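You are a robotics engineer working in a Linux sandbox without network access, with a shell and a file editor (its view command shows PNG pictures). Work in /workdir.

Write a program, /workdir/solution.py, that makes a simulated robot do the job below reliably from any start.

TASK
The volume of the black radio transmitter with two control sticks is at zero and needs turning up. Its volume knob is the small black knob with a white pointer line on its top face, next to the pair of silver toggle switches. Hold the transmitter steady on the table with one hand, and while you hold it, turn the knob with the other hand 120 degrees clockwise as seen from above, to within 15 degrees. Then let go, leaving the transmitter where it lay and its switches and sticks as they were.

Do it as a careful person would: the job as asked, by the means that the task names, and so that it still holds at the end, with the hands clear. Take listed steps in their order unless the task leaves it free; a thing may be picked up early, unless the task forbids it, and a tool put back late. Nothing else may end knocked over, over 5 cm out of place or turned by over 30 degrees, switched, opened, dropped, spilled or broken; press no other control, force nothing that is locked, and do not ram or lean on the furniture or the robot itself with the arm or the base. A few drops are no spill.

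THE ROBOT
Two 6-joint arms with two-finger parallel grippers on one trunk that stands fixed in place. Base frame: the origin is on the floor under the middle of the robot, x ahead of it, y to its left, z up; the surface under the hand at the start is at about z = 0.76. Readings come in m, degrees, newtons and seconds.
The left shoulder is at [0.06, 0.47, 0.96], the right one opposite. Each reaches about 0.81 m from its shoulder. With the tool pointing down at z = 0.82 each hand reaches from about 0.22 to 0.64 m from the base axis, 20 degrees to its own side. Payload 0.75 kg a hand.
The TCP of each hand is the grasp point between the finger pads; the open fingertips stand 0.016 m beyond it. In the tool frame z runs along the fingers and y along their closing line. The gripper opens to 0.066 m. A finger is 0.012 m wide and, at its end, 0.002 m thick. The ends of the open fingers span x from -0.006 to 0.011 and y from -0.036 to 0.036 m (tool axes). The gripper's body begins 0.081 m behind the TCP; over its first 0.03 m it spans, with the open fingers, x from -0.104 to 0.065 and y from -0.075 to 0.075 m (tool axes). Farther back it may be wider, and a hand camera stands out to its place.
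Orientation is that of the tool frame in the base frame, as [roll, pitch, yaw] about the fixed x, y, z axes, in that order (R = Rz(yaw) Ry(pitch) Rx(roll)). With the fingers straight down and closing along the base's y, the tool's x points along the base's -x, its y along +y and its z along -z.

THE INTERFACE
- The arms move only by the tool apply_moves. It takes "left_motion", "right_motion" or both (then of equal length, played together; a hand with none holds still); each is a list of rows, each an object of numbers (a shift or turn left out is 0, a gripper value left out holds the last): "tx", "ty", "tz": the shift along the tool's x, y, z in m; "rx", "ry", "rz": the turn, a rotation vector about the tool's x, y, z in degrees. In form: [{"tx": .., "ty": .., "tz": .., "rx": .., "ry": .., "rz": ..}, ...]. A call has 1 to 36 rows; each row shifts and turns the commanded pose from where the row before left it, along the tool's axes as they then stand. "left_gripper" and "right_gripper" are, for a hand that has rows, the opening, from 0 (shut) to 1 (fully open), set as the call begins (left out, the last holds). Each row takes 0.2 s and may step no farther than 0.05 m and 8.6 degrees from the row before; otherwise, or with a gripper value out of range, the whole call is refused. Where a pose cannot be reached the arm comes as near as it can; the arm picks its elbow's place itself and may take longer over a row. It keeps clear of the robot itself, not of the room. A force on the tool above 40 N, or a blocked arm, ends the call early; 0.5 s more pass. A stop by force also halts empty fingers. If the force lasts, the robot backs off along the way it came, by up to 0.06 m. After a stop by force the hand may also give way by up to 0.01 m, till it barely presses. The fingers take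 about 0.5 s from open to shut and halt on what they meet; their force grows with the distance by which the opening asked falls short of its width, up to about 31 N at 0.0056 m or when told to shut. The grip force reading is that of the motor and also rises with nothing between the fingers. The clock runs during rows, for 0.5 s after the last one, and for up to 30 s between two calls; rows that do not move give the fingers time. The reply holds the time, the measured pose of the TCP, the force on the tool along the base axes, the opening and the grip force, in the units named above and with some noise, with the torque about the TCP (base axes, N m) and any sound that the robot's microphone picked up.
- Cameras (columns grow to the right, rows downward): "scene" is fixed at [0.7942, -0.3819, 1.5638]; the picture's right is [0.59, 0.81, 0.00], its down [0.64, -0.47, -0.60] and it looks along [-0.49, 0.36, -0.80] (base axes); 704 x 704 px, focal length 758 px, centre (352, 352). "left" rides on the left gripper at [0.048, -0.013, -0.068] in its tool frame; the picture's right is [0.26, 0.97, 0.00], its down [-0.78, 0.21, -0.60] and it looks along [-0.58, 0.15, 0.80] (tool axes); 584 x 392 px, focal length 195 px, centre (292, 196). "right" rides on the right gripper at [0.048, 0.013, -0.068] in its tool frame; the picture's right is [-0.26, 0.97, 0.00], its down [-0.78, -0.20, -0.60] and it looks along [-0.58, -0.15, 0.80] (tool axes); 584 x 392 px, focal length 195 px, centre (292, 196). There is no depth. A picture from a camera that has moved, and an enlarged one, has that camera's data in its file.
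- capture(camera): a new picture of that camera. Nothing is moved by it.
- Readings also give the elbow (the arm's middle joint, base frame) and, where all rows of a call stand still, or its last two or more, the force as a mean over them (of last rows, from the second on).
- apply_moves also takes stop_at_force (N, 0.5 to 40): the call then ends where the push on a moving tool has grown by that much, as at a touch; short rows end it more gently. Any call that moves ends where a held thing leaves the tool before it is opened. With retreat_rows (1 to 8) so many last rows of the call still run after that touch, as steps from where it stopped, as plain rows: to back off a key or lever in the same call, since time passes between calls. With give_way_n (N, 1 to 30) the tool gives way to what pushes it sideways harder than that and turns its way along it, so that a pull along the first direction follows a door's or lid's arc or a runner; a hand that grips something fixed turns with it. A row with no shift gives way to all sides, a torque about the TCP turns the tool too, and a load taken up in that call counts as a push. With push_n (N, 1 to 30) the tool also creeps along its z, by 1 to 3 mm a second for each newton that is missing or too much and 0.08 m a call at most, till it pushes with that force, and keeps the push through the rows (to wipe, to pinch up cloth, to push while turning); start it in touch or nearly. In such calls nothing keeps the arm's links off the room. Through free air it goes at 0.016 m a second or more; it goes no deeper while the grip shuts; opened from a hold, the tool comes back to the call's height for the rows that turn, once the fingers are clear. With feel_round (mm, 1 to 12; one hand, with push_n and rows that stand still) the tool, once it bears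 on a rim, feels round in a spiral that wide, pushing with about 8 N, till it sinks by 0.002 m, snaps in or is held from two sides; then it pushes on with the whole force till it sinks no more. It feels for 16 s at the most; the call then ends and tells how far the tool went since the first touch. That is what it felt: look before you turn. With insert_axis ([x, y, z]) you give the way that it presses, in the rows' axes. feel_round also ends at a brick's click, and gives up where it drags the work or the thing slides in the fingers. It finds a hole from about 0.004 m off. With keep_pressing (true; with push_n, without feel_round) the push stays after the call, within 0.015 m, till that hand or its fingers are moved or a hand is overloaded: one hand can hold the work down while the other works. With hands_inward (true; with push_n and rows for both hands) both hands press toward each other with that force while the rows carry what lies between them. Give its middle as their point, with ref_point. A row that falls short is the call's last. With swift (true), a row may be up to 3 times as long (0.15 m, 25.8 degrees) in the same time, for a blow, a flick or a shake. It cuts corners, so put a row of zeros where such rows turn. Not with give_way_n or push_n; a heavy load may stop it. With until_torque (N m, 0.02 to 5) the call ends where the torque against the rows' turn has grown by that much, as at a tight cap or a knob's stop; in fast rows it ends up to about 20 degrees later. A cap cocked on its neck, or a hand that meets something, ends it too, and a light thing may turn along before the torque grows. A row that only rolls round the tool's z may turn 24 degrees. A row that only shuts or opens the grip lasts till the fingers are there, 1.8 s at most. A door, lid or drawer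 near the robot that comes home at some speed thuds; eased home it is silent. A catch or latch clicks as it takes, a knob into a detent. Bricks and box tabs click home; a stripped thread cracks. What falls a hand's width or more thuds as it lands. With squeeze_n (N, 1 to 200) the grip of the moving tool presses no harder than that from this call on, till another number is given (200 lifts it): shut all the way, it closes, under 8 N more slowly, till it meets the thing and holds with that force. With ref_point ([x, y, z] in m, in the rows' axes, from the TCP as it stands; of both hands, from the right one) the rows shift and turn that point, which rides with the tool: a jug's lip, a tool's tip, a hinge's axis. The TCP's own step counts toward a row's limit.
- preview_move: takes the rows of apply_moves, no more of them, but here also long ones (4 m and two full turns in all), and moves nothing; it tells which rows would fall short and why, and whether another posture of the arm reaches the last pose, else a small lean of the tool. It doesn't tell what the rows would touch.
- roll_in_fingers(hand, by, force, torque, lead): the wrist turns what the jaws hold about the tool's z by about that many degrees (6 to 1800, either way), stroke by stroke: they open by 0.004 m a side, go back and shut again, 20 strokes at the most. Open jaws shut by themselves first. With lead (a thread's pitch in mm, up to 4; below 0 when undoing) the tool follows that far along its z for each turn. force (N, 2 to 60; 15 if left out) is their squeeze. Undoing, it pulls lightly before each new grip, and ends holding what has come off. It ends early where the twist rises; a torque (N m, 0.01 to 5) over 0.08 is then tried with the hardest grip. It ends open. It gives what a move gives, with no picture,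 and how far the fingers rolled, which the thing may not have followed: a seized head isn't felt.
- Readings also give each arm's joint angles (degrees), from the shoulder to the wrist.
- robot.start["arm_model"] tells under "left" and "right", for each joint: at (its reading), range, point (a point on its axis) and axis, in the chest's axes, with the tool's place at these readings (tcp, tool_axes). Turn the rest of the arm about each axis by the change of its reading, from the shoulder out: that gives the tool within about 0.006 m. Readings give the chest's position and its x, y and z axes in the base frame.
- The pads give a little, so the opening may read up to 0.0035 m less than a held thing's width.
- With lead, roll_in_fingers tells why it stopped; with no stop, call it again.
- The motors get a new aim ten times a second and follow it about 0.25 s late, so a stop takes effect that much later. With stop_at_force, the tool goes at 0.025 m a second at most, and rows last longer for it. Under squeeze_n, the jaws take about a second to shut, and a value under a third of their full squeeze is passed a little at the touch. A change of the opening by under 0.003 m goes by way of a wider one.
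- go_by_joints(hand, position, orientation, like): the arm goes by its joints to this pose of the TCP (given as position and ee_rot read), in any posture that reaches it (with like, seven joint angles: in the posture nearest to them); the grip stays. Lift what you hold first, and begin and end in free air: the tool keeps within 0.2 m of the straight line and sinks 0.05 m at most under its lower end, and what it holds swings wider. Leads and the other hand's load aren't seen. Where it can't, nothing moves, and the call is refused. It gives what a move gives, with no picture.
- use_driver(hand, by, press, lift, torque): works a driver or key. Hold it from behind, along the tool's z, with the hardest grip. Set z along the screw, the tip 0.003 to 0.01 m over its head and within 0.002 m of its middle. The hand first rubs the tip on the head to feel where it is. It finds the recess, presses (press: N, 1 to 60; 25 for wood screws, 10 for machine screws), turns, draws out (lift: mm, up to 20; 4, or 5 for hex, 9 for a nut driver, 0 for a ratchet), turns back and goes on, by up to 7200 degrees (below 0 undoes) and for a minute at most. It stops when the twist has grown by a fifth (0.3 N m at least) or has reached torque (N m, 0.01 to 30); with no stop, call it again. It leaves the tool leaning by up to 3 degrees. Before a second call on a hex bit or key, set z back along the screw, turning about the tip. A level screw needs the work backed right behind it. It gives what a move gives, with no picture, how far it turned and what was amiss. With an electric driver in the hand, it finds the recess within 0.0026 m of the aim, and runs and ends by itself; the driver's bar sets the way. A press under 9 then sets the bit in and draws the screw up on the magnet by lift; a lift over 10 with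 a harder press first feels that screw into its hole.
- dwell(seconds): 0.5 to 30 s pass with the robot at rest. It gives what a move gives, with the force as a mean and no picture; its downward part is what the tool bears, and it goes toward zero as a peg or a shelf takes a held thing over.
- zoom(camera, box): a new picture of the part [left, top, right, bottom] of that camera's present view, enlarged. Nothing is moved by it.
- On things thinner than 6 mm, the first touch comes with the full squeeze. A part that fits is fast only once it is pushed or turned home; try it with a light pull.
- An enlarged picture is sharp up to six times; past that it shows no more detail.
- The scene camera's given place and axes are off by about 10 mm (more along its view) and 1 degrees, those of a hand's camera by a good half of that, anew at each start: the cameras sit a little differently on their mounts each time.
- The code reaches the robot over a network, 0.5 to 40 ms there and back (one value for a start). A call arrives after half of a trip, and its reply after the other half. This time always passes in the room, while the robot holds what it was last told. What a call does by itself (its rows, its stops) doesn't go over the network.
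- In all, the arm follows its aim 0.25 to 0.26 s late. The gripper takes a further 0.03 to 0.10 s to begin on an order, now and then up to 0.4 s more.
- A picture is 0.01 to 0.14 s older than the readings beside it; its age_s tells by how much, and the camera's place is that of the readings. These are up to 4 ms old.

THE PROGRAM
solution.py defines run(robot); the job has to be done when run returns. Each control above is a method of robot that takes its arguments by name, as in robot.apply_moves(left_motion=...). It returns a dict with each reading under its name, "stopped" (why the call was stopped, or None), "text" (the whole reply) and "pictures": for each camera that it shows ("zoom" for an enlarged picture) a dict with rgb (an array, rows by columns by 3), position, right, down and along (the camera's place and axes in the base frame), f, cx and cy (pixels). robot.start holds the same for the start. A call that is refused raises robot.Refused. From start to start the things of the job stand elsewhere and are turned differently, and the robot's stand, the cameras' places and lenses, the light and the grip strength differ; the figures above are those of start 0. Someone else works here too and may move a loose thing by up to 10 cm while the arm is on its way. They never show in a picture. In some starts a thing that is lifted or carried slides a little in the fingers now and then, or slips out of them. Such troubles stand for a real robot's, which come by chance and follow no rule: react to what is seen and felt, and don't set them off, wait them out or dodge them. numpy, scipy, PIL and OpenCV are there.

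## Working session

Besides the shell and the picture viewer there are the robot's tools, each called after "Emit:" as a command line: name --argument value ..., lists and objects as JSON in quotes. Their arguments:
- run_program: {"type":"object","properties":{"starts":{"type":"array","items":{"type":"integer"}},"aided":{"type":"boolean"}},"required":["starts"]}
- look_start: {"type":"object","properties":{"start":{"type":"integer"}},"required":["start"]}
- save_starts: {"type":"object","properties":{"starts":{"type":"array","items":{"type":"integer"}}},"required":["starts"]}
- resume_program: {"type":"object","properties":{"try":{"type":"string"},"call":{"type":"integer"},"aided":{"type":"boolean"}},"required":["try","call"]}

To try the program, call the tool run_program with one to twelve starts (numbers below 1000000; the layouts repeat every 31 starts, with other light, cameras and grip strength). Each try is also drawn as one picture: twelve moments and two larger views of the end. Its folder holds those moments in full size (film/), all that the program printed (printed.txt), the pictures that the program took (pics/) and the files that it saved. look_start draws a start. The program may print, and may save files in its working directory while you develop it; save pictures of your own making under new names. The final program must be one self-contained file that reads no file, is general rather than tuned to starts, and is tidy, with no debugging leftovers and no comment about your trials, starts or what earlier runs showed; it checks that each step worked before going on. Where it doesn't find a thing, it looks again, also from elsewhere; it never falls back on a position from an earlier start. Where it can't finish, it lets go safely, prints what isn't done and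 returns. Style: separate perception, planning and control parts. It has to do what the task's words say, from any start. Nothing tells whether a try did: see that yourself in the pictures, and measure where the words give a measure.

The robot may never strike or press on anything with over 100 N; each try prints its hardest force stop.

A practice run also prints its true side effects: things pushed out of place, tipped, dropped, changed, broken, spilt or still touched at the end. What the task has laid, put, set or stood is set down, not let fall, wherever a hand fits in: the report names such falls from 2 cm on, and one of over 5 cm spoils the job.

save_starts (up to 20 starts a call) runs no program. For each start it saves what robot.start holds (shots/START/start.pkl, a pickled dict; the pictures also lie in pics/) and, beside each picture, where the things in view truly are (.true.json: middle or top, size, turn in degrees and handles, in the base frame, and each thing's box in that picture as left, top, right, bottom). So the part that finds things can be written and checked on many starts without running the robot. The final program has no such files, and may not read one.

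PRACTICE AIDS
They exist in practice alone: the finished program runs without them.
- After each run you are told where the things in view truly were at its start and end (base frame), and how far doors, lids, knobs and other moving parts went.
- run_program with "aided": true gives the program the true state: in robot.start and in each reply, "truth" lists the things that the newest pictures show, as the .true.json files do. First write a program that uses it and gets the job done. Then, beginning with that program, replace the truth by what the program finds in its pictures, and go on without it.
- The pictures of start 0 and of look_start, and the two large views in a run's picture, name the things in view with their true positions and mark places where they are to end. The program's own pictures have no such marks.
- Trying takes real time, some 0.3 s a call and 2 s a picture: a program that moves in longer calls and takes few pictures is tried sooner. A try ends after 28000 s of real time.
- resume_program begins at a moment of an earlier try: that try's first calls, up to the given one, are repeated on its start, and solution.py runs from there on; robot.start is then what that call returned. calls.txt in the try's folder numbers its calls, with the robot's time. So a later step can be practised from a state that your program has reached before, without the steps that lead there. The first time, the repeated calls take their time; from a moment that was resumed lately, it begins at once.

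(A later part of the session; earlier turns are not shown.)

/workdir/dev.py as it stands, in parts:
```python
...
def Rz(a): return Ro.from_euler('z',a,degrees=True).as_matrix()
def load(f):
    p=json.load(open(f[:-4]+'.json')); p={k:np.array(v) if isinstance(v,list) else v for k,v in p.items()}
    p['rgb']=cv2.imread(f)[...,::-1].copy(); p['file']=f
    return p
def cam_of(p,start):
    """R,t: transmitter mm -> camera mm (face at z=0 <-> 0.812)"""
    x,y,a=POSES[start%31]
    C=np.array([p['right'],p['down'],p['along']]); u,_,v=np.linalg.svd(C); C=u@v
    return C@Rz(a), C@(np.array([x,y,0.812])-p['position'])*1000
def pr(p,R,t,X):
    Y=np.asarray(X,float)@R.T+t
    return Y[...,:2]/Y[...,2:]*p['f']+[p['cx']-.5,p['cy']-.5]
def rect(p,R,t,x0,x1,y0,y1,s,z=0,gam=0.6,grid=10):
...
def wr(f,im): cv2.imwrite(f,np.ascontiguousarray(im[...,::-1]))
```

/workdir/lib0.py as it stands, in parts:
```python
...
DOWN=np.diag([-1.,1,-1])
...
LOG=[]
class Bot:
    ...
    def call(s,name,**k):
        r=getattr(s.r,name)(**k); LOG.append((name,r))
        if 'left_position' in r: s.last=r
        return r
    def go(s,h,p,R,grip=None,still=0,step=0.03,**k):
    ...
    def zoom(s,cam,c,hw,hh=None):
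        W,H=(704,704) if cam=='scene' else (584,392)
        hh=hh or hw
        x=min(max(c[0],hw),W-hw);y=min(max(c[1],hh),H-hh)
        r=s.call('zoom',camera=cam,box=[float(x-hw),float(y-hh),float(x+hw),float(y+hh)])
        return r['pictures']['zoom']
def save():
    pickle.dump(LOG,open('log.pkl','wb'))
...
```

View /workdir/pics/m.png

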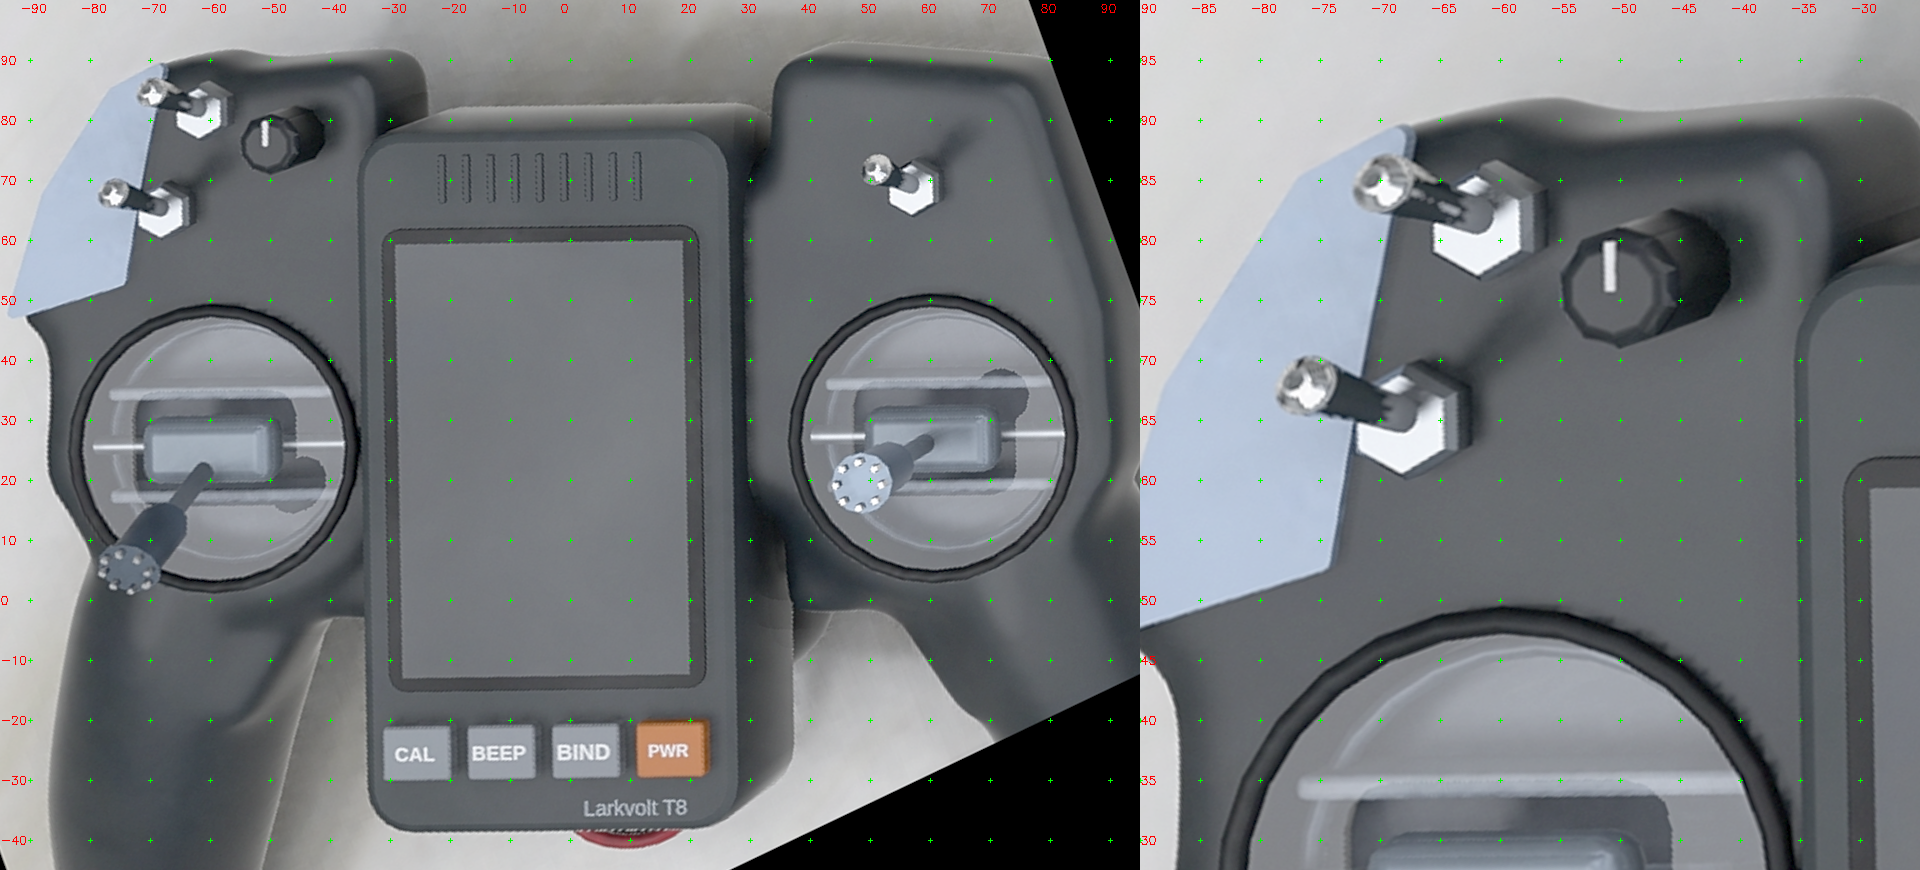

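```bash
cd /workdir; cat > ba.py <<'E'
from dev import *
from scipy import ndimage as ni
from scipy.optimize import least_squares
def seg(a,b,z,n,trim=0.08):
    a=np.array(a,float);b=np.array(b,float);u=np.linspace(trim,1-trim,n)[:,None]
    d=(b-a)/np.linalg.norm(b-a)
    return np.c_[a+u*(b-a),np.full(n,z)],np.tile([-d[1],d[0],0],(n,1))   # bright on the left
def poly(v,z,ns,sign=1,trim=0.08):
    o=[seg(v[i],v[(i+1)%len(v)],z,n,trim) for i,n in enumerate(ns) if n]
    return np.vstack([a for a,b in o]),sign*np.vstack([b for a,b in o])
def box(x0,x1,y0,y1): return [(x0,y0),(x1,y0),(x1,y1),(x0,y1)]
def circ(c,r,z,n,sign):
    a=np.arange(n)*2*np.pi/n; d=np.c_[np.cos(a),np.sin(a),a*0]
    return d*r+[c[0],c[1],z],sign*d
M0=dict(sx0=-25.5,sx1=22.5,sy0=-11,sy1=61.5,sz=4,bw=2.2,bz=4,bux=-1.5,buw=5.4,buh=4.2,buy=-23.4,buz=5.5,gro=24,gri=22,gzo=0.,gzi=.5,
        p0x=-65.5,p0y=90,p1x=-75,p1y=87,p2x=-86.5,p2y=68.5,p3x=-92,p3y=48.5,p4x=-72.5,p4y=54,pz=2,nr=4.1,nz=2.5,kz=7.5,kw=.5,k0=.3,k1=4.5,kx=-44.,ky=76.8)
def model(m):
    g={}
    g['screen']=poly(box(m['sx0'],m['sx1'],m['sy0'],m['sy1']),m['sz'],[16,24,16,24])
    w=m['bw']; g['bezel']=poly(box(m['sx0']-w,m['sx1']+w,m['sy0']-w,m['sy1']+w),m['bz'],[16,24,16,24],-1)
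    for i in range(4):
        x=m['bux']+(i-1.5)*13.8
        g['b%d'%i]=poly(box(x-m['buw'],x+m['buw'],m['buy']-m['buh'],m['buy']+m['buh']),m['buz'],[3]*4,trim=.25)
    for i,c in enumerate(((-58.2,25.3),(60.2,25.35))):
        g['go%d'%i]=circ(c,m['gro'],m['gzo'],40,1); g['gi%d'%i]=circ(c,m['gri'],m['gzi'],40,-1)
    g['plate']=poly([(m['p%dx'%i],m['p%dy'%i]) for i in range(5)],m['pz'],[0,0,0,10,18])
    for i,c in enumerate(((-58.4,81.05),(-64.9,64.9),(58.4,67))):
        a=np.radians(np.arange(6)*60+30)
        g['n%d'%i]=poly(np.c_[np.cos(a),np.sin(a)]*m['nr']+c,m['nz'],[2]*6,trim=.3)
    g['ptr']=poly(box(m['kx']-m['kw'],m['kx']+m['kw'],m['ky']+m['k0'],m['ky']+m['k1']),m['kz'],[2,6,2,6],trim=.25)
    return np.vstack([a for a,b in g.values()]),np.vstack([b for a,b in g.values()]),np.concatenate([[k]*len(a) for k,(a,b) in g.items()])
def logim(p):
    if 'L' not in p: p['L']=np.log(p['rgb'].astype(np.float32).mean(2)+12)
    return p['L']
def measure(p,R,t,P,N,rng,sig=0.25):
    L=logim(p); T=np.cross(N,[0,0,1.])
    s=np.arange(-rng-1,rng+1.01,0.1)
    X=P[:,None,None]+s[None,:,None,None]*N[:,None,None]+np.array([-.4,0,.4])[None,None,:,None]*T[:,None,None]
    uv=pr(p,R,t,X); H,W=L.shape
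    ok=((uv>1)&(uv<[W-2,H-2])).all((1,2,3))
    pf=ni.map_coordinates(L,[uv[...,1],uv[...,0]],order=1,mode='nearest').mean(2)
    g=ni.gaussian_filter1d(pf,sig/0.1,axis=1,order=1)*10
    w=np.where(abs(s)<=rng,np.exp(-.5*(s/rng)**2),0)
    k=np.clip((g*w).argmax(1),1,len(s)-2); i=np.arange(len(P))
    for _ in range(3): k=np.clip(k+(g[i,k+1]>g[i,k])-0-(g[i,k-1]>g[i,k])*1,1,len(s)-2)
    a,b,c=g[i,k-1],g[i,k],g[i,k+1]
    d=s[k]+0.1*np.clip(.5*(a-c)/np.minimum(a-2*b+c,-1e-9),-1,1)
    ok&=(b>0.1)&(abs(d)<rng)
    q=pr(p,R,t,P+d[:,None]*N); tt=pr(p,R,t,P+d[:,None]*N+T*.1)-q; n=np.c_[-tt[:,1],tt[:,0]]; n/=np.linalg.norm(n,axis=1)[:,None]
    return ok,q,n,b
def upd(R,t,x): return R@Ro.from_rotvec(x[:3]/100).as_matrix(),t+R@x[3:]
def res(p,R,t,P,q,n): return ((pr(p,R,t,P)-q)*n).sum(1)*(P@R[2]+t[2])/p['f']
def fit(p,R,t,P,N,rngs=(3,2,1.2,.8,.6)):
    for rng in rngs:
        ok,q,n,b=measure(p,R,t,P,N,rng)
        x=least_squares(lambda x:np.r_[res(p,*upd(R,t,x),P[ok],q[ok],n[ok]),x*[.1,.1,.01,.01,.01,.01]],np.zeros(6),loss='cauchy',f_scale=rng/6).x
        R,t=upd(R,t,x)
    r=res(p,R,t,P,q,n)
    return R,t,ok&(abs(r)<.3)
def search(p,R,t,P,N,span=45):
    best=(-1,)
    s=2
    for z in (-12,-6,0,6,12) if p['hand'] else (0,):
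      for a in np.arange(-6,6.1,1.5) if p['hand'] else (-1,0,1):
        R1=R@Rz(a); t1=t*(1+z/np.linalg.norm(t))
        x0,x1,y0,y1=-100-span,100+span,-40-span,95+span
        X,Y=np.meshgrid(x0+np.arange((x1-x0)*s)/s,y0+np.arange((y1-y0)*s)/s)
        uv=pr(p,R1,t1,np.dstack([X,Y,X*0+3])).astype(np.float32)
        im=cv2.GaussianBlur(cv2.remap(logim(p),uv[...,0],uv[...,1],cv2.INTER_LINEAR,borderMode=cv2.BORDER_REPLICATE),(0,0),1.5)
        gy,gx=np.gradient(im); m=np.hypot(gx,gy)+0.02; gx/=m; gy/=m
        C=-R1.T@t1; Q=P+(C-P)*((3-P[:,2])/(C[2]-P[:,2]))[:,None]
        Tm=np.zeros((135*s,200*s,2),np.float32)
        np.add.at(Tm,(np.round((Q[:,1]+40)*s).astype(int).clip(0,135*s-1),np.round((Q[:,0]+100)*s).astype(int).clip(0,200*s-1)),N[:,:2])
        sc=cv2.matchTemplate(np.dstack([gx,gy]),Tm,cv2.TM_CCORR)
        j,i=np.unravel_index(sc.argmax(),sc.shape)
        if sc.max()>best[0]: best=(sc.max(),R1,t1+R1@[i/s-span,j/s-span,0])
    return best
def draw(p,R,t,P,inl):
    im=(255*(p['rgb']/255.)**.6).astype(np.uint8)
    for u,o in zip(pr(p,R,t,P),inl):
        if abs(u).max()<5000: cv2.circle(im,(int(round(u[0]*16)),int(round(u[1]*16))),16,(0,255,0) if o else (255,0,0),-1,cv2.LINE_AA,4)
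    return im
if __name__=='__main__':
    fs=[(f,int(f.split('start')[1].split('/')[0])) for f in sorted(glob.glob('runs/00[5-7]*/pics/*zoom.png')) if not('006_' in f and int(f[-12:-9])>33)]
    P,N,G=model(M0); V=[]
    for f,s in fs:
        p=load(f); p['hand']=p['rgb'].shape[0]<700; R,t=cam_of(p,s)
        sc,R,t=search(p,R,t,P,N)
        R,t,inl=fit(p,R,t,P,N)
        if inl.sum()>100: V.append([p,R,t])
        else: print('drop',f,round(sc),inl.sum())
    m=dict(M0); K=list(m)
    for it in range(4):
        P,N,G=model(m); ms=[measure(p,R,t,P,N,[1.2,.9,.7,.6][it]) for p,R,t in V]
        def F(x):
            P,N,G=model(dict(zip(K,x[:len(K)])))
            return np.concatenate([res(p,*upd(R,t,x[len(K)+6*i:][:6]),P[ok],q[ok],n[ok]) for i,((p,R,t),(ok,q,n,b)) in enumerate(zip(V,ms))]+[(x[:len(K)]-[M0[k] for k in K])*[10 if k=='gzo' else .03 for k in K]])
        x=least_squares(F,np.r_[[m[k] for k in K],np.zeros(6*len(V))],loss='soft_l1',f_scale=.1,max_nfev=12).x
        m=dict(zip(K,x[:len(K)]))
        for i,v in enumerate(V): v[1],v[2]=upd(v[1],v[2],x[len(K)+6*i:][:6])
    print({k:round(float(v),2) for k,v in m.items()})
    P,N,G=model(m); rr={}
    for v in V:
        p,R,t=v; ok,q,n,b=measure(p,R,t,P,N,.6); r=res(p,R,t,P,q,n)
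        for g in set(G): rr.setdefault(g,[]).extend(np.c_[r,b][ok&(G==g)])
        p.pop('L')
    for g in sorted(rr): print(g,len(rr[g]),np.median(np.abs(rr[g]),0))
    pickle.dump((m,[(p['file'],R,t) for p,R,t in V]),open('ba.pkl','wb'))
E
time python3 ba.py
```

```text
drop runs/005_start12/pics/009_zoom.png 59 44
drop runs/006_start8/pics/017_zoom.png 77 60
drop runs/006_start8/pics/032_zoom.png 21 0
{'sx0': -25.16, 'sx1': 21.9, 'sy0': -11.44, 'sy1': 59.66, 'sz': 4.97, 'bw': 2.54, 'bz': 4.36, 'bux': -1.57, 'buw': 5.5, 'buh': 4.4, 'buy': -23.42, 'buz': 6.14, 'gro': 23.88, 'gri': 21.52, 'gzo': 0.01, 'gzi': 0.06, 'p0x': -64.92, 'p0y': 89.91, 'p1x': -75.0, 'p1y': 87.0, 'p2x': -86.5, 'p2y': 68.5, 'p3x': -91.49, 'p3y': 46.86, 'p4x': -72.29, 'p4y': 52.5, 'pz': 0.44, 'nr': 4.14, 'nz': 2.59, 'kz': 8.69, 'kw': 0.48, 'k0': 0.15, 'k1': 4.38, 'kx': -43.98, 'ky': 76.53}
b0 219 [0.05 1.  ]
b1 209 [0.06 1.04]
b2 202 [0.06 0.99]
b3 201 [0.07 0.92]
bezel 1649 [0.04 0.59]
gi0 888 [0.08 1.41]
gi1 603 [0.06 1.44]
go0 870 [0.08 1.15]
go1 603 [0.08 1.11]
n0 180 [0.09 1.47]
n1 195 [0.08 1.34]
n2 159 [0.09 1.33]
plate 554 [0.06 1.53]
ptr 314 [0.06 1.97]
screen 1669 [0.03 0.78]
real	1m59.046s
user	2m3.879s
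sys	0m6.446s
```

```bash
cd /workdir; python3 - <<'E'
from ba import *
m,V=pickle.load(open('ba.pkl','rb'))
for i,(f,R,t) in enumerate(V): print(i,f[5:].replace('pics/',''),(-R.T@t).round(0),end=' | ')
sel=[i for i,(f,R,t) in enumerate(V) if load(f)['f']>2500 or 'start12' in f]
ims=[]
for i in sel[:]:
    f,R,t=V[i]; p=load(f)
    u=pr(p,R,t,[-50,78,8])
    if u.min()<40 or u.max()>680: continue
    im=rect(p,R,t,-75,-25,58,98,8,z=8.5,grid=5)
    cv2.circle(im,(int(31*8),int((98-76.6)*8)),int(4.75*8),(255,255,0),1)
    for X,r in (([-58.4,88.0,17],2.2),([-64.9,71.8,17],2.2)):
        C=-R.T@t; X=np.array(X); Q=X+(C-X)*((8.5-X[2])/(C[2]-X[2]))
        cv2.circle(im,(int((Q[0]+75)*8),int((98-Q[1])*8)),int(r*8),(255,0,255),1)
    cv2.putText(im,str(i),(350,300),0,.7,(255,0,0),2)
    ims.append(im)
ims=ims[:12]; ims+=[ims[0]*0]*(12-len(ims))
wr('pics/m.png',np.vstack([np.hstack(ims[k:k+4]) for k in(0,4,8)]))
E
```

```text
0 005_start12/001_zoom.png [ 141. -429.  595.] | 1 005_start12/002_zoom.png [ 141. -429.  594.] | 2 005_start12/010_zoom.png [-20. 117. 140.] | 3 005_start12/012_zoom.png [ 141. -429.  595.] | 4 006_start8/003_zoom.png [-128. -348.  790.] | 5 006_start8/004_zoom.png [-130. -347.  789.] | 6 006_start8/005_zoom.png [-129. -348.  790.] | 7 006_start8/006_zoom.png [-130. -346.  790.] | 8 006_start8/007_zoom.png [-128. -348.  790.] | 9 006_start8/011_zoom.png [-134.    7.  251.] | 10 006_start8/014_zoom.png [-134.    7.  251.] | 11 006_start8/021_zoom.png [-130.  116.  169.] | 12 006_start8/024_zoom.png [-143.   27.  158.] | 13 006_start8/028_zoom.png [-193.   52.  210.] | 14 007_start13/004_zoom.png [113. 538. 752.] | 15 007_start13/005_zoom.png [113. 538. 752.] | 16 007_start13/006_zoom.png [113. 538. 751.] | 17 007_start15/004_zoom.png [-42. 702. 569.] | 18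 007_start15/005_zoom.png [-42. 702. 569.] | 19 007_start15/006_zoom.png [-42. 704. 567.] | 20 007_start29/004_zoom.png [ 496. -333.  618.] | 21 007_start29/005_zoom.png [ 496. -333.  618.] | 22 007_start29/006_zoom.png [ 496. -332.  618.] | 23 007_start3/004_zoom.png [396. 230. 781.] | 24 007_start3/005_zoom.png [395. 230. 781.] | 25 007_start3/006_zoom.png [394. 231. 783.] | 
```

View /workdir/pics/m.png

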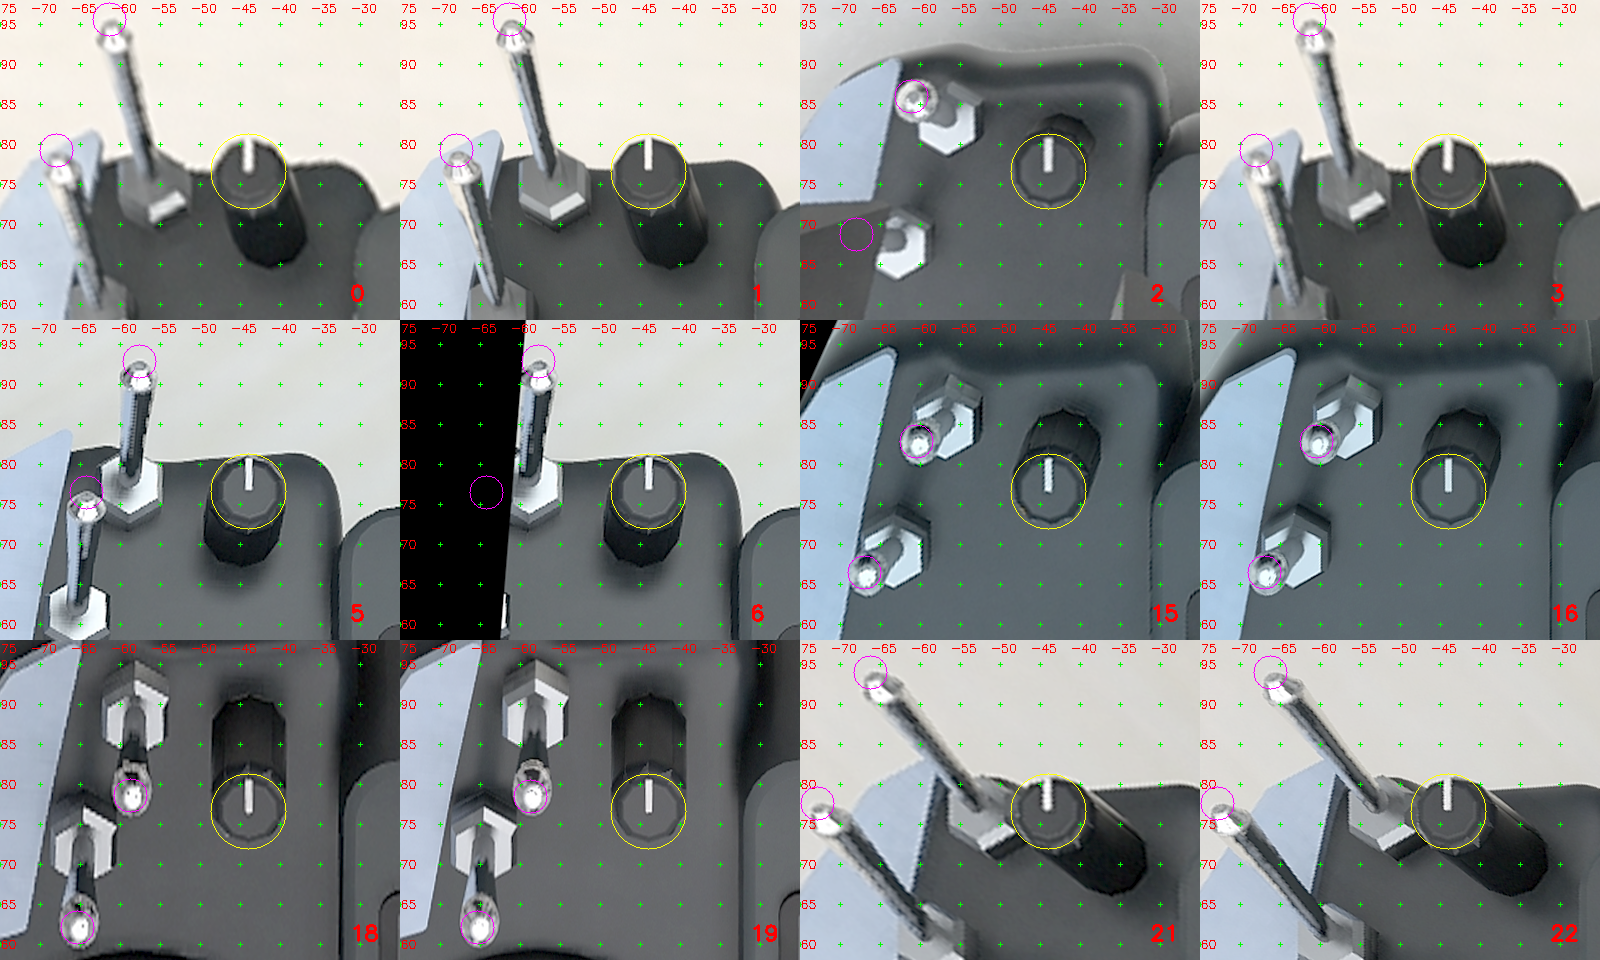

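```bash
cd /workdir; cat > exp.py <<'E'
def run(robot):
    b=Bot(robot); s=robot.start
    tr={t['name']:t for t in s['truth']}
    T=tr['radio transmitter']; K=tr['transmitter volume knob']
    k=np.array(K['centre']); c=np.array(T['centre']); c[2]=0.812
    sp=s['pictures']['scene']
    import io,contextlib
    with contextlib.redirect_stdout(io.StringIO()):
      for h,o,sg in(('right','left',-1),('left','right',1)):
        b.go(o,[0.3,-sg*0.42,1.05],DOWN)
        b.go(h,[0.50,sg*0.26,0.86],DOWN,still=3)
        for g in(1.0,0.75,0.5,0.27,0.0):
            b.call('apply_moves',**{h+'_motion':[{}]*6,h+'_gripper':g})
            LOG.append(('tag',('fing',h)))
            b.call('capture',camera=h)
            b.zoom(h,[292,170],110,74)
        b.go(h,[0.40,sg*0.1,0.98],DOWN,grip=1.0)
        b.go(h,[0.385,0.03,0.90],Rz(-110)@DOWN,grip=1.0,still=5)
        for a in(-110,-70,-30,10,50,90):
            b.go(h,[0.385,0.03,0.90],Rz(a)@DOWN,still=4)
            LOG.append(('tag',('roll',h)))
            b.zoom(h,[292,130],195,130)
        b.go(h,[0.385,0.03,1.0],DOWN)
      h='left'
      p0=np.array([0.385,0.03,0.89])
      b.go(h,p0,DOWN,still=3)
      LOG.append(('tag',('steps',h)))
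      for d in [[0,0,0]]*3+[[i,0,0] for i in(1,2,3,4,6,8,10,8,6,4,2,0,-2,-4)]+[[-4,0,i] for i in(-2,-4,-6,-8,-10,-15,-13,-11,-9,-7,-5,-3,0,3)]+[[-4,i,3] for i in(2,4,6,8,10,8,6,4,2,0)]:
        b.go(h,p0+np.array(d)/1000,DOWN,still=2); LOG.append(('tag',('step',h,b.cmd[h],b.last)))
      for t in(1,2,5,10):
        b.call('dwell',seconds=t); LOG.append(('tag',('step',h,b.cmd[h],b.last)))
    save()
E
cat lib0.py exp.py > solution.py
```

```text
(no output)
```

Emit:
run_program --starts '[13]' --aided true

```text
start 13: the program ran to its end; ended at 132 s after 110 calls; force stops 1, the hardest at 40 N; side effects: none; picture: runs/008_start13/film.png
truly, at the start (base frame, m): radio transmitter middle [0.422, 0.032, 0.786], turned 70.0 degrees; transmitter volume knob middle [0.335, 0.018, 0.815], turned to 0.0 degrees (shut 0.0, open 240.0); throttle stick middle [0.387, -0.017, 0.828], turned to -25.0 degrees (shut -25.0, open 25.0); transmitter mode switch middle [0.336, -0.005, 0.82], turned to -22.0 degrees (shut -22.0, open 22.0); transmitter arm switch middle [0.323, 0.007, 0.82], turned to -22.0 degrees (shut -22.0, open 22.0); yaw gimbal middle [0.378, -0.014, 0.811], turned to 0.0 degrees (shut 0.0, open 25.0); transmitter calibrate button middle [0.437, 0.003, 0.816], slid to -0.0 (shut 0.0, open 0.001); transmitter backlight switch middle [0.377, 0.111, 0.82], turned to -22.0 degrees (shut -22.0, open 22.0); transmitter beeper button middle [0.441, 0.016, 0.816], slid to -0.0 (shut 0.0, open 0.001); pitch stick middle [0.42, 0.098, 0.83], turned to 0.0 degrees (shut 0.0, open 25.0); transmitter bind button middle [0.446, 0.029, 0.816], slid to -0.0 (shut 0.0, open 0.001); transmitter power button middle [0.451, 0.042, 0.816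], slid to -0.0 (shut 0.0, open 0.001); roll gimbal middle [0.42, 0.098, 0.811], turned to -0.0 degrees (shut 0.0, open 25.0)
truly, at the end (base frame, m): radio transmitter middle [0.422, 0.032, 0.786], turned 70.0 degrees; transmitter volume knob middle [0.335, 0.018, 0.815], turned to 0.0 degrees (shut 0.0, open 240.0); pitch stick middle [0.42, 0.098, 0.83], turned to 0.0 degrees (shut 0.0, open 25.0); roll gimbal middle [0.42, 0.098, 0.811], turned to -0.0 degrees (shut 0.0, open 25.0); transmitter backlight switch middle [0.377, 0.111, 0.82], turned to -22.0 degrees (shut -22.0, open 22.0); throttle stick middle [0.387, -0.017, 0.828], turned to -25.0 degrees (shut -25.0, open 25.0); transmitter power button middle [0.451, 0.042, 0.816], slid to -0.0 (shut 0.0, open 0.001); transmitter calibrate button middle [0.437, 0.003, 0.816], slid to -0.0 (shut 0.0, open 0.001); transmitter beeper button middle [0.441, 0.016, 0.816], slid to -0.0 (shut 0.0, open 0.001); transmitter bind button middle [0.446, 0.029, 0.816], slid to -0.0 (shut 0.0, open 0.001); yaw gimbal middle [0.378, -0.014, 0.811], turned to 0.0 degrees (shut 0.0, open 25.0); transmitter mode switch middle [0.336, -0.005, 0.82], turned to -22.0 degrees (shut -22.0, open 22.0); transmitter arm switch middle [0.323, 0.007, 0.82], turned to -22.0 degrees (shut -22.0, open 22.0)
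truly, parts that move: transmitter volume knob turns from 0 (shut) to 240 (open) degrees: 0 at the start, 0 to 0 on the way, 0 at the end; throttle stick turns from -25 (shut) to 25 (open) degrees: -25 at the start, -25 to -25 on the way, -25 at the end; transmitter mode switch turns from -22 (shut) to 22 (open) degrees: -22 at the start, -22 to -22 on the way, -22 at the end; transmitter arm switch turns from -22 (shut) to 22 (open) degrees: -22 at the start, -22 to -22 on the way, -22 at the end; yaw gimbal turns from 0 (shut) to 25 (open) degrees: 0 at the start, 0 to 0 on the way, 0 at the end; transmitter calibrate button slides from 0 (shut) to 1 (open) mm: -0 at the start, -0 to -0 on the way, -0 at the end; transmitter backlight switch turns from -22 (shut) to 22 (open) degrees: -22 at the start, -22 to -22 on the way, -22 at the end; transmitter beeper button slides from 0 (shut) to 1 (open) mm: -0 at the start, -0 to -0 on the way, -0 at the end
```

```bash
cd /workdir; cat > kin.py <<'E'
import numpy as np
from scipy.spatial.transform import Rotation as Ro
class Kin:
    def __init__(s,start,h):
        m=start['arm_model'][h]; k=[0,1,3,4,5,6]; c=np.array(start['chest position'])
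        s.q0=np.radians(m['at'])[k]; s.P=np.array(m['point'])[k]+c; s.A=np.array(m['axis'])[k]; s.A/=np.linalg.norm(s.A,axis=1)[:,None]
        s.p=np.array(m['tcp'])+c; s.R=Ro.from_matrix(np.array(m['tool_axes']).T).as_matrix()
    def fk(s,q):
        R=np.eye(3);t=np.zeros(3);ax=[];pt=[]
        for a,p,d in zip(s.A,s.P,q-s.q0):
            ax.append(R@a);pt.append(R@p+t)
            r=Ro.from_rotvec(a*d).as_matrix(); t=t+R@(p-r@p); R=R@r
        p=R@s.p+t; ax=np.array(ax)
        return p,R@s.R,np.r_[np.cross(ax,p-np.array(pt)).T,ax.T]
    def ik(s,p,R,q):
        for i in range(20):
            p1,R1,J=s.fk(q); q=q+np.linalg.solve(J.T@J+1e-6*np.eye(6),J.T@np.r_[p-p1,Ro.from_matrix(R@R1.T).as_rotvec()])
        return q
def jq(r,h): return np.radians(r[h+'_joint angles'])[[0,1,3,4,5,6]]
def pose(r,h): return np.array(r[h+'_position']),Ro.from_euler('xyz',r[h+'_ee_rot'],degrees=True).as_matrix()
E
python3 - <<'E'
from dev import *
from kin import *
L=pickle.load(open('runs/008_start13/log.pkl','rb'))
for i,(n,r) in enumerate(L):
    if n!='tag' and r.get('stopped'): print(i,n,r['text'][:1200])
K=Kin(L[0][1],'left')
for n,r in L:
    if n=='tag' and r[0]=='step':
        _,h,(p,R),x=r; q=jq(x,h); pm,Rm=pose(x,h)
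        qc=K.ik(p,R,q); qm=K.ik(pm,Rm,q)
        print(x['time'],((p-[.385,.03,.89])*1000).round(0),((pm-[.385,.03,.89])*1000).round(1),'dq',np.degrees(qc-qm),x['left_force'])
print((K.fk(q)[0]-pm)*1000, np.degrees(q))
E
```

```text
86 apply_moves time: 63.8
left_position: [0.4244, 0.1445, 0.9622]
left_ee_rot: [179.1, 3.5, -63.2]
left_force: [10.3, -7.1, 4.8]
left_moment: [0.3, 0.17, -0.02]
left_finger_gap: 0.066
left_grasp_force: 0.1
left_joint angles: [41.9, 30.2, 0.0, 65.1, -0.4, 88.2, 158.7]
left_elbow: [0.2117, 0.3366, 1.1927]
right_position: [0.4351, -0.0157, 0.9362]
right_ee_rot: [-177.7, 1.9, -98.4]
right_force: [-3.9, -3.2, 1.8]
right_moment: [0.24, -0.21, -0.02]
right_finger_gap: 0.0656
right_grasp_force: 0.0
right_joint angles: [50.8, 60.9, 0.0, 13.2, -1.0, 103.1, -31.1]
right_elbow: [0.2438, -0.2444, 1.0537]
left joints allow a turn about the tool's z of: [330.0, -10.0]
chest position: [-0.0, -0.0001, 0.9599]
chest axes: [[1.0, 0.0, 0.0], [0.0, 1.0, 0.0], [0.0, 0.0, 1.0]]
stops so far: 1, the hardest at 40 N
stopped in row 4 (left hand): the force on the tool passed its limit at 40 N (the readings are from after the stop) (hand on the other arm); the commanded pose is now the measured one
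66.8 [0. 0. 0.] [ 41.8 112.2  -5.8] dq [  11.69   12.2   -23.      0.2    11.26 -105.47] [3.7, -1.8, 16.2]
68.0 [0. 0. 0.] [ 41.6 112.3  -6. ] dq [  11.73   12.2   -23.05    0.1    11.27 -105.4 ] [3.5, -1.2, 15.8]
69.1 [0. 0. 0.] [ 41.5 112.4  -6.3] dq [  11.73   12.21  -23.12    0.1    11.33 -105.4 ] [1.6, -1.4, 16.1]
70.2 [1. 0. 0.] [ 41.4 112.5  -7.7] dq [  11.64   12.3   -23.58    0.1    11.7  -105.48] [9.2, -6.6, 16.6]
71.3 [2. 0. 0.] [ 41.1 113.1  -8.4] dq [  11.57   12.47  -24.03    0.14   11.89 -105.57] [8.9, -8.2, 15.8]
72.4 [3. 0. 0.] [ 40.4 113.8 -10. ] dq [  11.52   12.62  -24.64    0.08   12.22 -105.6 ] [12.3, -11.1, 16.0]
73.5 [4. 0. 0.] [ 40.2 114.1 -10.3] dq [  11.43   12.77  -24.98    0.12   12.31 -105.7 ] [11.9, -10.9, 15.3]
74.7 [6. 0. 0.] [ 39.  115.6 -10.6] dq [  11.3    13.44  -26.24    0.12   12.9  -105.93] [13.6, -11.6, 15.5]
75.8 [8. 0. 0.] [ 32.7 123.5 -27. ] dq [  11.29   12.74  -28.47    0.25   13.31 -106.11] [3.0, -2.8, 4.8]
76.9 [10.  0.  0.] [ 30.5 125.9 -30.2] dq [  11.17   13.07  -29.76    0.25   13.74 -106.14] [6.4, -5.4, 5.3]
78.0 [8. 0. 0.] [ 30.  125.5 -30.4] dq [  11.26   12.73  -29.18    0.25   13.49 -105.95] [-3.6, 4.5, 2.7]
79.2 [6. 0. 0.] [ 30.  124.3 -31.3] dq [  11.31   12.18  -28.35    0.25   13.22 -105.8 ] [-14.6, 13.2, 0.1]
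80.3 [4. 0. 0.] [ 31.7 122.8 -30.5] dq [  11.48   11.5   -26.95    0.25   12.5  -105.63] [-14.8, 12.6, -0.1]
81.4 [2. 0. 0.] [ 32.4 121.3 -31. ] dq [  11.57   10.85  -25.89    0.25   12.08 -105.44] [-14.0, 13.0, 0.2]
82.5 [0. 0. 0.] [ 33.1 119.8 -30.8] dq [  11.65   10.2   -24.68    0.28   11.42 -105.37] [-14.9, 13.1, 0.1]
83.6 [-2.  0.  0.] [ 34.1 118.  -30.8] dq [  11.75    9.59  -23.56    0.24   11.01 -105.25] [-13.3, 13.4, 0.2]
84.7 [-4.  0.  0.] [ 35.9 116.  -31.4] dq [  11.89    8.73  -22.13    0.24   10.44 -105.11] [-14.9, 14.2, -0.7]
85.9 [-4.  0. -2.] [ 35.5 115.9 -32. ] dq [  11.84    8.75  -21.91    0.27   10.11 -105.18] [-9.4, 8.8, 2.1]
87.0 [-4.  0. -4.] [ 36.2 114.9 -33.2] dq [  11.8     8.67  -21.63    0.29   10.13 -105.22] [-0.6, 1.0, 5.1]
88.1 [-4.  0. -6.] [ 36.7 114.4 -33.5] dq [  11.82    8.73  -21.41    0.22   10.03 -105.17] [0.5, -1.5, 5.3]
89.2 [-4.  0. -8.] [ 36.7 114.5 -35.9] dq [  11.81    8.58  -21.26    0.26    9.94 -105.19] [-0.5, 0.9, 5.6]
90.3 [ -4.   0. -10.] [ 37.2 114.4 -36.8] dq [  11.84    8.67  -21.22    0.28   10.03 -105.18] [1.2, -1.6, 5.4]
91.5 [ -4.   0. -15.] [ 36.6 114.5 -42.5] dq [  11.8     8.55  -21.23    0.29   10.16 -105.12] [2.9, -2.6, 5.4]
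92.6 [ -4.   0. -13.] [ 36.4 114.6 -42.8] dq [  11.81    8.38  -21.37    0.23   10.35 -105.09] [-1.0, 2.2, 3.0]
93.7 [ -4.   0. -11.] [ 36.1 115.2 -43.2] dq [  11.83    8.3   -21.7     0.27   10.66 -105.09] [-2.5, 1.7, 1.3]
94.8 [-4.  0. -9.] [ 35.4 115.6 -43.2] dq [  11.8     8.14  -21.81    0.28   10.61 -105.12] [-6.4, 6.6, 0.2]
95.9 [-4.  0. -7.] [ 34.5 116.4 -43. ] dq [  11.79    8.08  -22.05    0.29   10.6  -105.14] [-7.8, 7.4, -1.1]
97.1 [-4.  0. -5.] [ 33.9 117.1 -42.8] dq [  11.8     7.96  -22.19    0.31   10.55 -105.14] [-8.4, 7.7, -2.9]
98.2 [-4.  0. -3.] [ 33.4 117.5 -42.4] dq [  11.8     7.87  -22.35    0.29   10.57 -105.14] [-7.4, 7.1, -3.5]
99.3 [-4.  0.  0.] [ 33.7 117.6 -40.6] dq [  11.86    7.78  -22.38    0.23   10.57 -105.06] [-9.2, 7.0, -3.9]
100.4 [-4.  0.  3.] [ 33.6 117.2 -38.8] dq [  11.79    7.64  -22.34    0.3    10.48 -105.16] [-5.7, 6.5, -3.7]
101.5 [-4.  2.  3.] [ 32.8 116.2 -38.6] dq [  11.53    7.28  -21.63    0.25   10.22 -105.4 ] [0.1, 1.8, -1.6]
102.7 [-4.  4.  3.] [ 31.9 114.6 -38.4] dq [  11.2     6.8   -20.72    0.23    9.79 -105.72] [4.1, -3.1, -1.6]
103.8 [-4.  6.  3.] [ 30.5 113.6 -38.5] dq [  10.84    6.47  -20.14    0.32    9.57 -106.11] [11.7, -9.3, -1.1]
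104.9 [-4.  8.  3.] [ 29.1 112.3 -38.4] dq [  10.5     6.11  -19.44    0.3     9.24 -106.45] [12.0, -10.1, -0.8]
106.0 [-4. 10.  3.] [ 26.6 111.9 -39.9] dq [  10.15    5.73  -19.08    0.26    9.03 -106.69] [13.8, -12.8, -0.9]
107.1 [-4.  8.  3.] [ 26.5 111.9 -39.9] dq [  10.26    6.14  -19.83    0.26    9.37 -106.57] [7.7, -6.6, -1.9]
108.2 [-4.  6.  3.] [ 27.5 112.8 -39.7] dq [  10.55    6.54  -20.51    0.26    9.66 -106.48] [-0.9, 0.5, -3.6]
109.4 [-4.  4.  3.] [ 29.3 114.5 -39.6] dq [  10.96    6.92  -21.2     0.28    9.96 -106.08] [-2.2, 1.8, -3.8]
110.5 [-4.  2.  3.] [ 31.  115.4 -38.5] dq [  11.32    7.37  -21.79    0.26   10.19 -105.82] [-7.9, 6.4, -4.5]
111.6 [-4.  0.  3.] [ 32.6 115.7 -37.5] dq [  11.58    7.84  -22.43    0.29   10.58 -105.56] [-8.2, 6.9, -3.7]
113.1 [-4.  0.  3.] [ 33.  115.5 -37.1] dq [  11.59    7.79  -22.26    0.29   10.46 -105.55] [-7.7, 6.1, -3.6]
115.6 [-4.  0.  3.] [ 33.7 115.5 -36.3] dq [  11.66    7.82  -22.14    0.26   10.41 -105.46] [-5.3, 4.6, -2.5]
121.2 [-4.  0.  3.] [ 34.4 115.  -35.8] dq [  11.65    7.79  -21.97    0.32   10.4  -105.49] [-2.8, 3.2, -2.2]
131.7 [-4.  0.  3.] [ 34.8 115.1 -34.9] dq [  11.71    7.88  -21.94    0.28   10.37 -105.52] [-0.1, -0.9, 0.3]
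[-0.13 -0.02 -0.07] [ 42.2  35.1  77.8  -0.3  70.8 159.3]
```

```bash
cd /workdir; python3 - <<'E'
from dev import *
from kin import *
for run in('006_start8','008_start13'):
    L=pickle.load(open(f'runs/{run}/log.pkl','rb'))
    for i,(n,r) in enumerate(L[:87]):
        if n=='apply_moves':
            ex=[l for l in r['text'].split('\n') if not l.startswith(('left_','right_','time','chest','right joints','left joints'))]
            if ex: print(run,i,r['stopped'],r['right_position'],r['right_joint angles'],ex,[k for k in r if not k.startswith(('left_','right_'))])
print(L[5][1]['text'][-400:])
print([ (n,r['text']) for n,r in L if n=='zoom'][0], [ (n,r['text'][:200]) for n,r in L if n=='capture'][0])
E
```

```text
006_start8 8 None [0.4441, -0.0665, 0.9981] [46.3, 53.8, 0.0, 14.9, 0.4, 111.2, 46.4] ['right hand out of reach, approached as far as the arm can: row 12 (row 12: the arm is stretched; short by 0.026 m and 0.0 degrees)'] ['stopped', 'text', 'time', 'right hand out of reach, approached as far as the arm can', "right joints allow a turn about the tool's z of", 'chest position', 'chest axes', 'truth', 'pictures']
006_start8 11 None [0.4445, -0.0661, 0.9985] [46.3, 54.8, 0.0, 12.8, 0.4, 112.2, 46.4] ['right hand out of reach, approached as far as the arm can: row 1 (row 1: the arm is stretched; short by 0.03 m and 0.0 degrees)'] ['stopped', 'text', 'time', 'right hand out of reach, approached as far as the arm can', "right joints allow a turn about the tool's z of", 'chest position', 'chest axes', 'truth', 'pictures']
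008_start13 24 None [0.3876, 0.0182, 0.9081] [56.2, 63.6, 0.0, 13.4, 0.0, 102.9, 158.2] ['right hand out of reach, approached as far as the arm can: row 14 (row 14: the arm is stretched; short by 0.012 m and 8.0 degrees)'] ['stopped', 'text', 'time', 'right hand out of reach, approached as far as the arm can', "right joints allow a turn about the tool's z of", 'chest position', 'chest axes', 'truth', 'pictures']
008_start13 43 None [0.3846, 0.0161, 0.8953] [56.3, 64.3, 0.0, 14.4, -0.2, 103.1, -34.2] ['right hand out of reach, approached as far as the arm can: row 2 (row 2: the arm is stretched; short by 0.009 m and 8.0 degrees)'] ['stopped', 'text', 'time', 'right hand out of reach, approached as far as the arm can', "right joints allow a turn about the tool's z of", 'chest position', 'chest axes', 'truth', 'pictures']
008_start13 44 None [0.3911, 0.0132, 0.908] [55.6, 63.5, 0.0, 13.6, -0.2, 103.4, -34.8] ['right hand out of reach, approached as far as the arm can: row 1 (row 1: the arm is stretched; short by 0.02 m and 0.0 degrees)'] ['stopped', 'text', 'time', 'right hand out of reach, approached as far as the arm can', "right joints allow a turn about the tool's z of", 'chest position', 'chest axes', 'truth', 'pictures']
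008_start13 66 None [0.3933, 0.0135, 0.925] [55.4, 62.3, 0.0, 12.7, 0.0, 103.8, -37.0] ['left hand out of reach, approached as far as the arm can: row 7 (row 7: the arm would meet the other arm; short by 0.006 m and 0.0 degrees)'] ['stopped', 'text', 'time', 'left hand out of reach, approached as far as the arm can', "left joints allow a turn about the tool's z of", 'chest position', 'chest axes', 'truth', 'pictures']
008_start13 67 None [0.3935, 0.0135, 0.9254] [55.4, 62.2, 0.0, 12.7, 0.0, 103.8, -37.1] ['left hand out of reach, approached as far as the arm can: row 1 (row 1: the arm would meet the other arm; short by 0.008 m and 8.0 degrees)'] ['stopped', 'text', 'time', 'left hand out of reach, approached as far as the arm can', "left joints allow a turn about the tool's z of", 'chest position', 'chest axes', 'truth', 'pictures']
008_start13 80 None [0.4394, -0.0198, 0.9256] [50.3, 62.2, 0.0, 12.8, -1.2, 103.4, -31.1] ['left hand out of reach, approached as far as the arm can: row 3 (row 3: joint 6 at its end (1 is at the shoulder); short by 0.001 m and 7.0 degrees)'] ['stopped', 'text', 'time', 'left hand out of reach, approached as far as the arm can', "left joints allow a turn about the tool's z of", 'chest position', 'chest axes', 'truth', 'pictures']
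008_start13 83 None [0.4393, -0.0197, 0.9256] [50.3, 62.2, 0.0, 12.8, -1.2, 103.4, -31.1] ['left hand out of reach, approached as far as the arm can: row 1 (row 1: joint 6 at its end (1 is at the shoulder); short by 0.001 m and 8.0 degrees)'] ['stopped', 'text', 'time', 'left hand out of reach, approached as far as the arm can', "left joints allow a turn about the tool's z of", 'chest position', 'chest axes', 'truth', 'pictures']
008_start13 86 stopped in row 4 (left hand): the force on the tool passed its limit at 40 N (the readings are from after the stop) (hand on the other arm); the commanded pose is now the measured one [0.4351, -0.0157, 0.9362] [50.8, 60.9, 0.0, 13.2, -1.0, 103.1, -31.1] ['stops so far: 1, the hardest at 40 N', 'stopped in row 4 (left hand): the force on the tool passed its limit at 40 N (the readings are from after the stop) (hand on the other arm); the commanded pose is now the measured one'] ['stopped', 'text', 'time', "left joints allow a turn about the tool's z of", 'chest position', 'chest axes', 'stops so far', 'stopped in row 4 (left hand)', 'truth', 'pictures']
taken
('zoom', '2.65 times; it has an f, cx and cy of its own') ('capture', 'taken')
```

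```bash
cd /workdir; python3 - <<'E'
from dev import *
L=pickle.load(open('runs/008_start13/log.pkl','rb'))
ims=[]
for i,(n,r) in enumerate(L):
    if n=='tag' and r[0]=='fing':
        h=r[1]; g=L[i-1][1][h+'_finger_gap']; print(h,g,i)
        a=L[i+1][1]['pictures'][h]['rgb']; b=L[i+2][1]['pictures']['zoom']['rgb']
        ims.append(np.vstack([a,b]))
im=np.hstack([ims[0],ims[3],ims[8]]); wr('pics/m.png',(255*(im/255.)**.55).astype(np.uint8))
E
```

```text
right 0.0658 4
right 0.0501 8
right 0.0327 12
right 0.0179 16
right 0.0 20
left 0.0659 47
left 0.0499 51
left 0.0332 55
left 0.0181 59
left 0.0002 63
```

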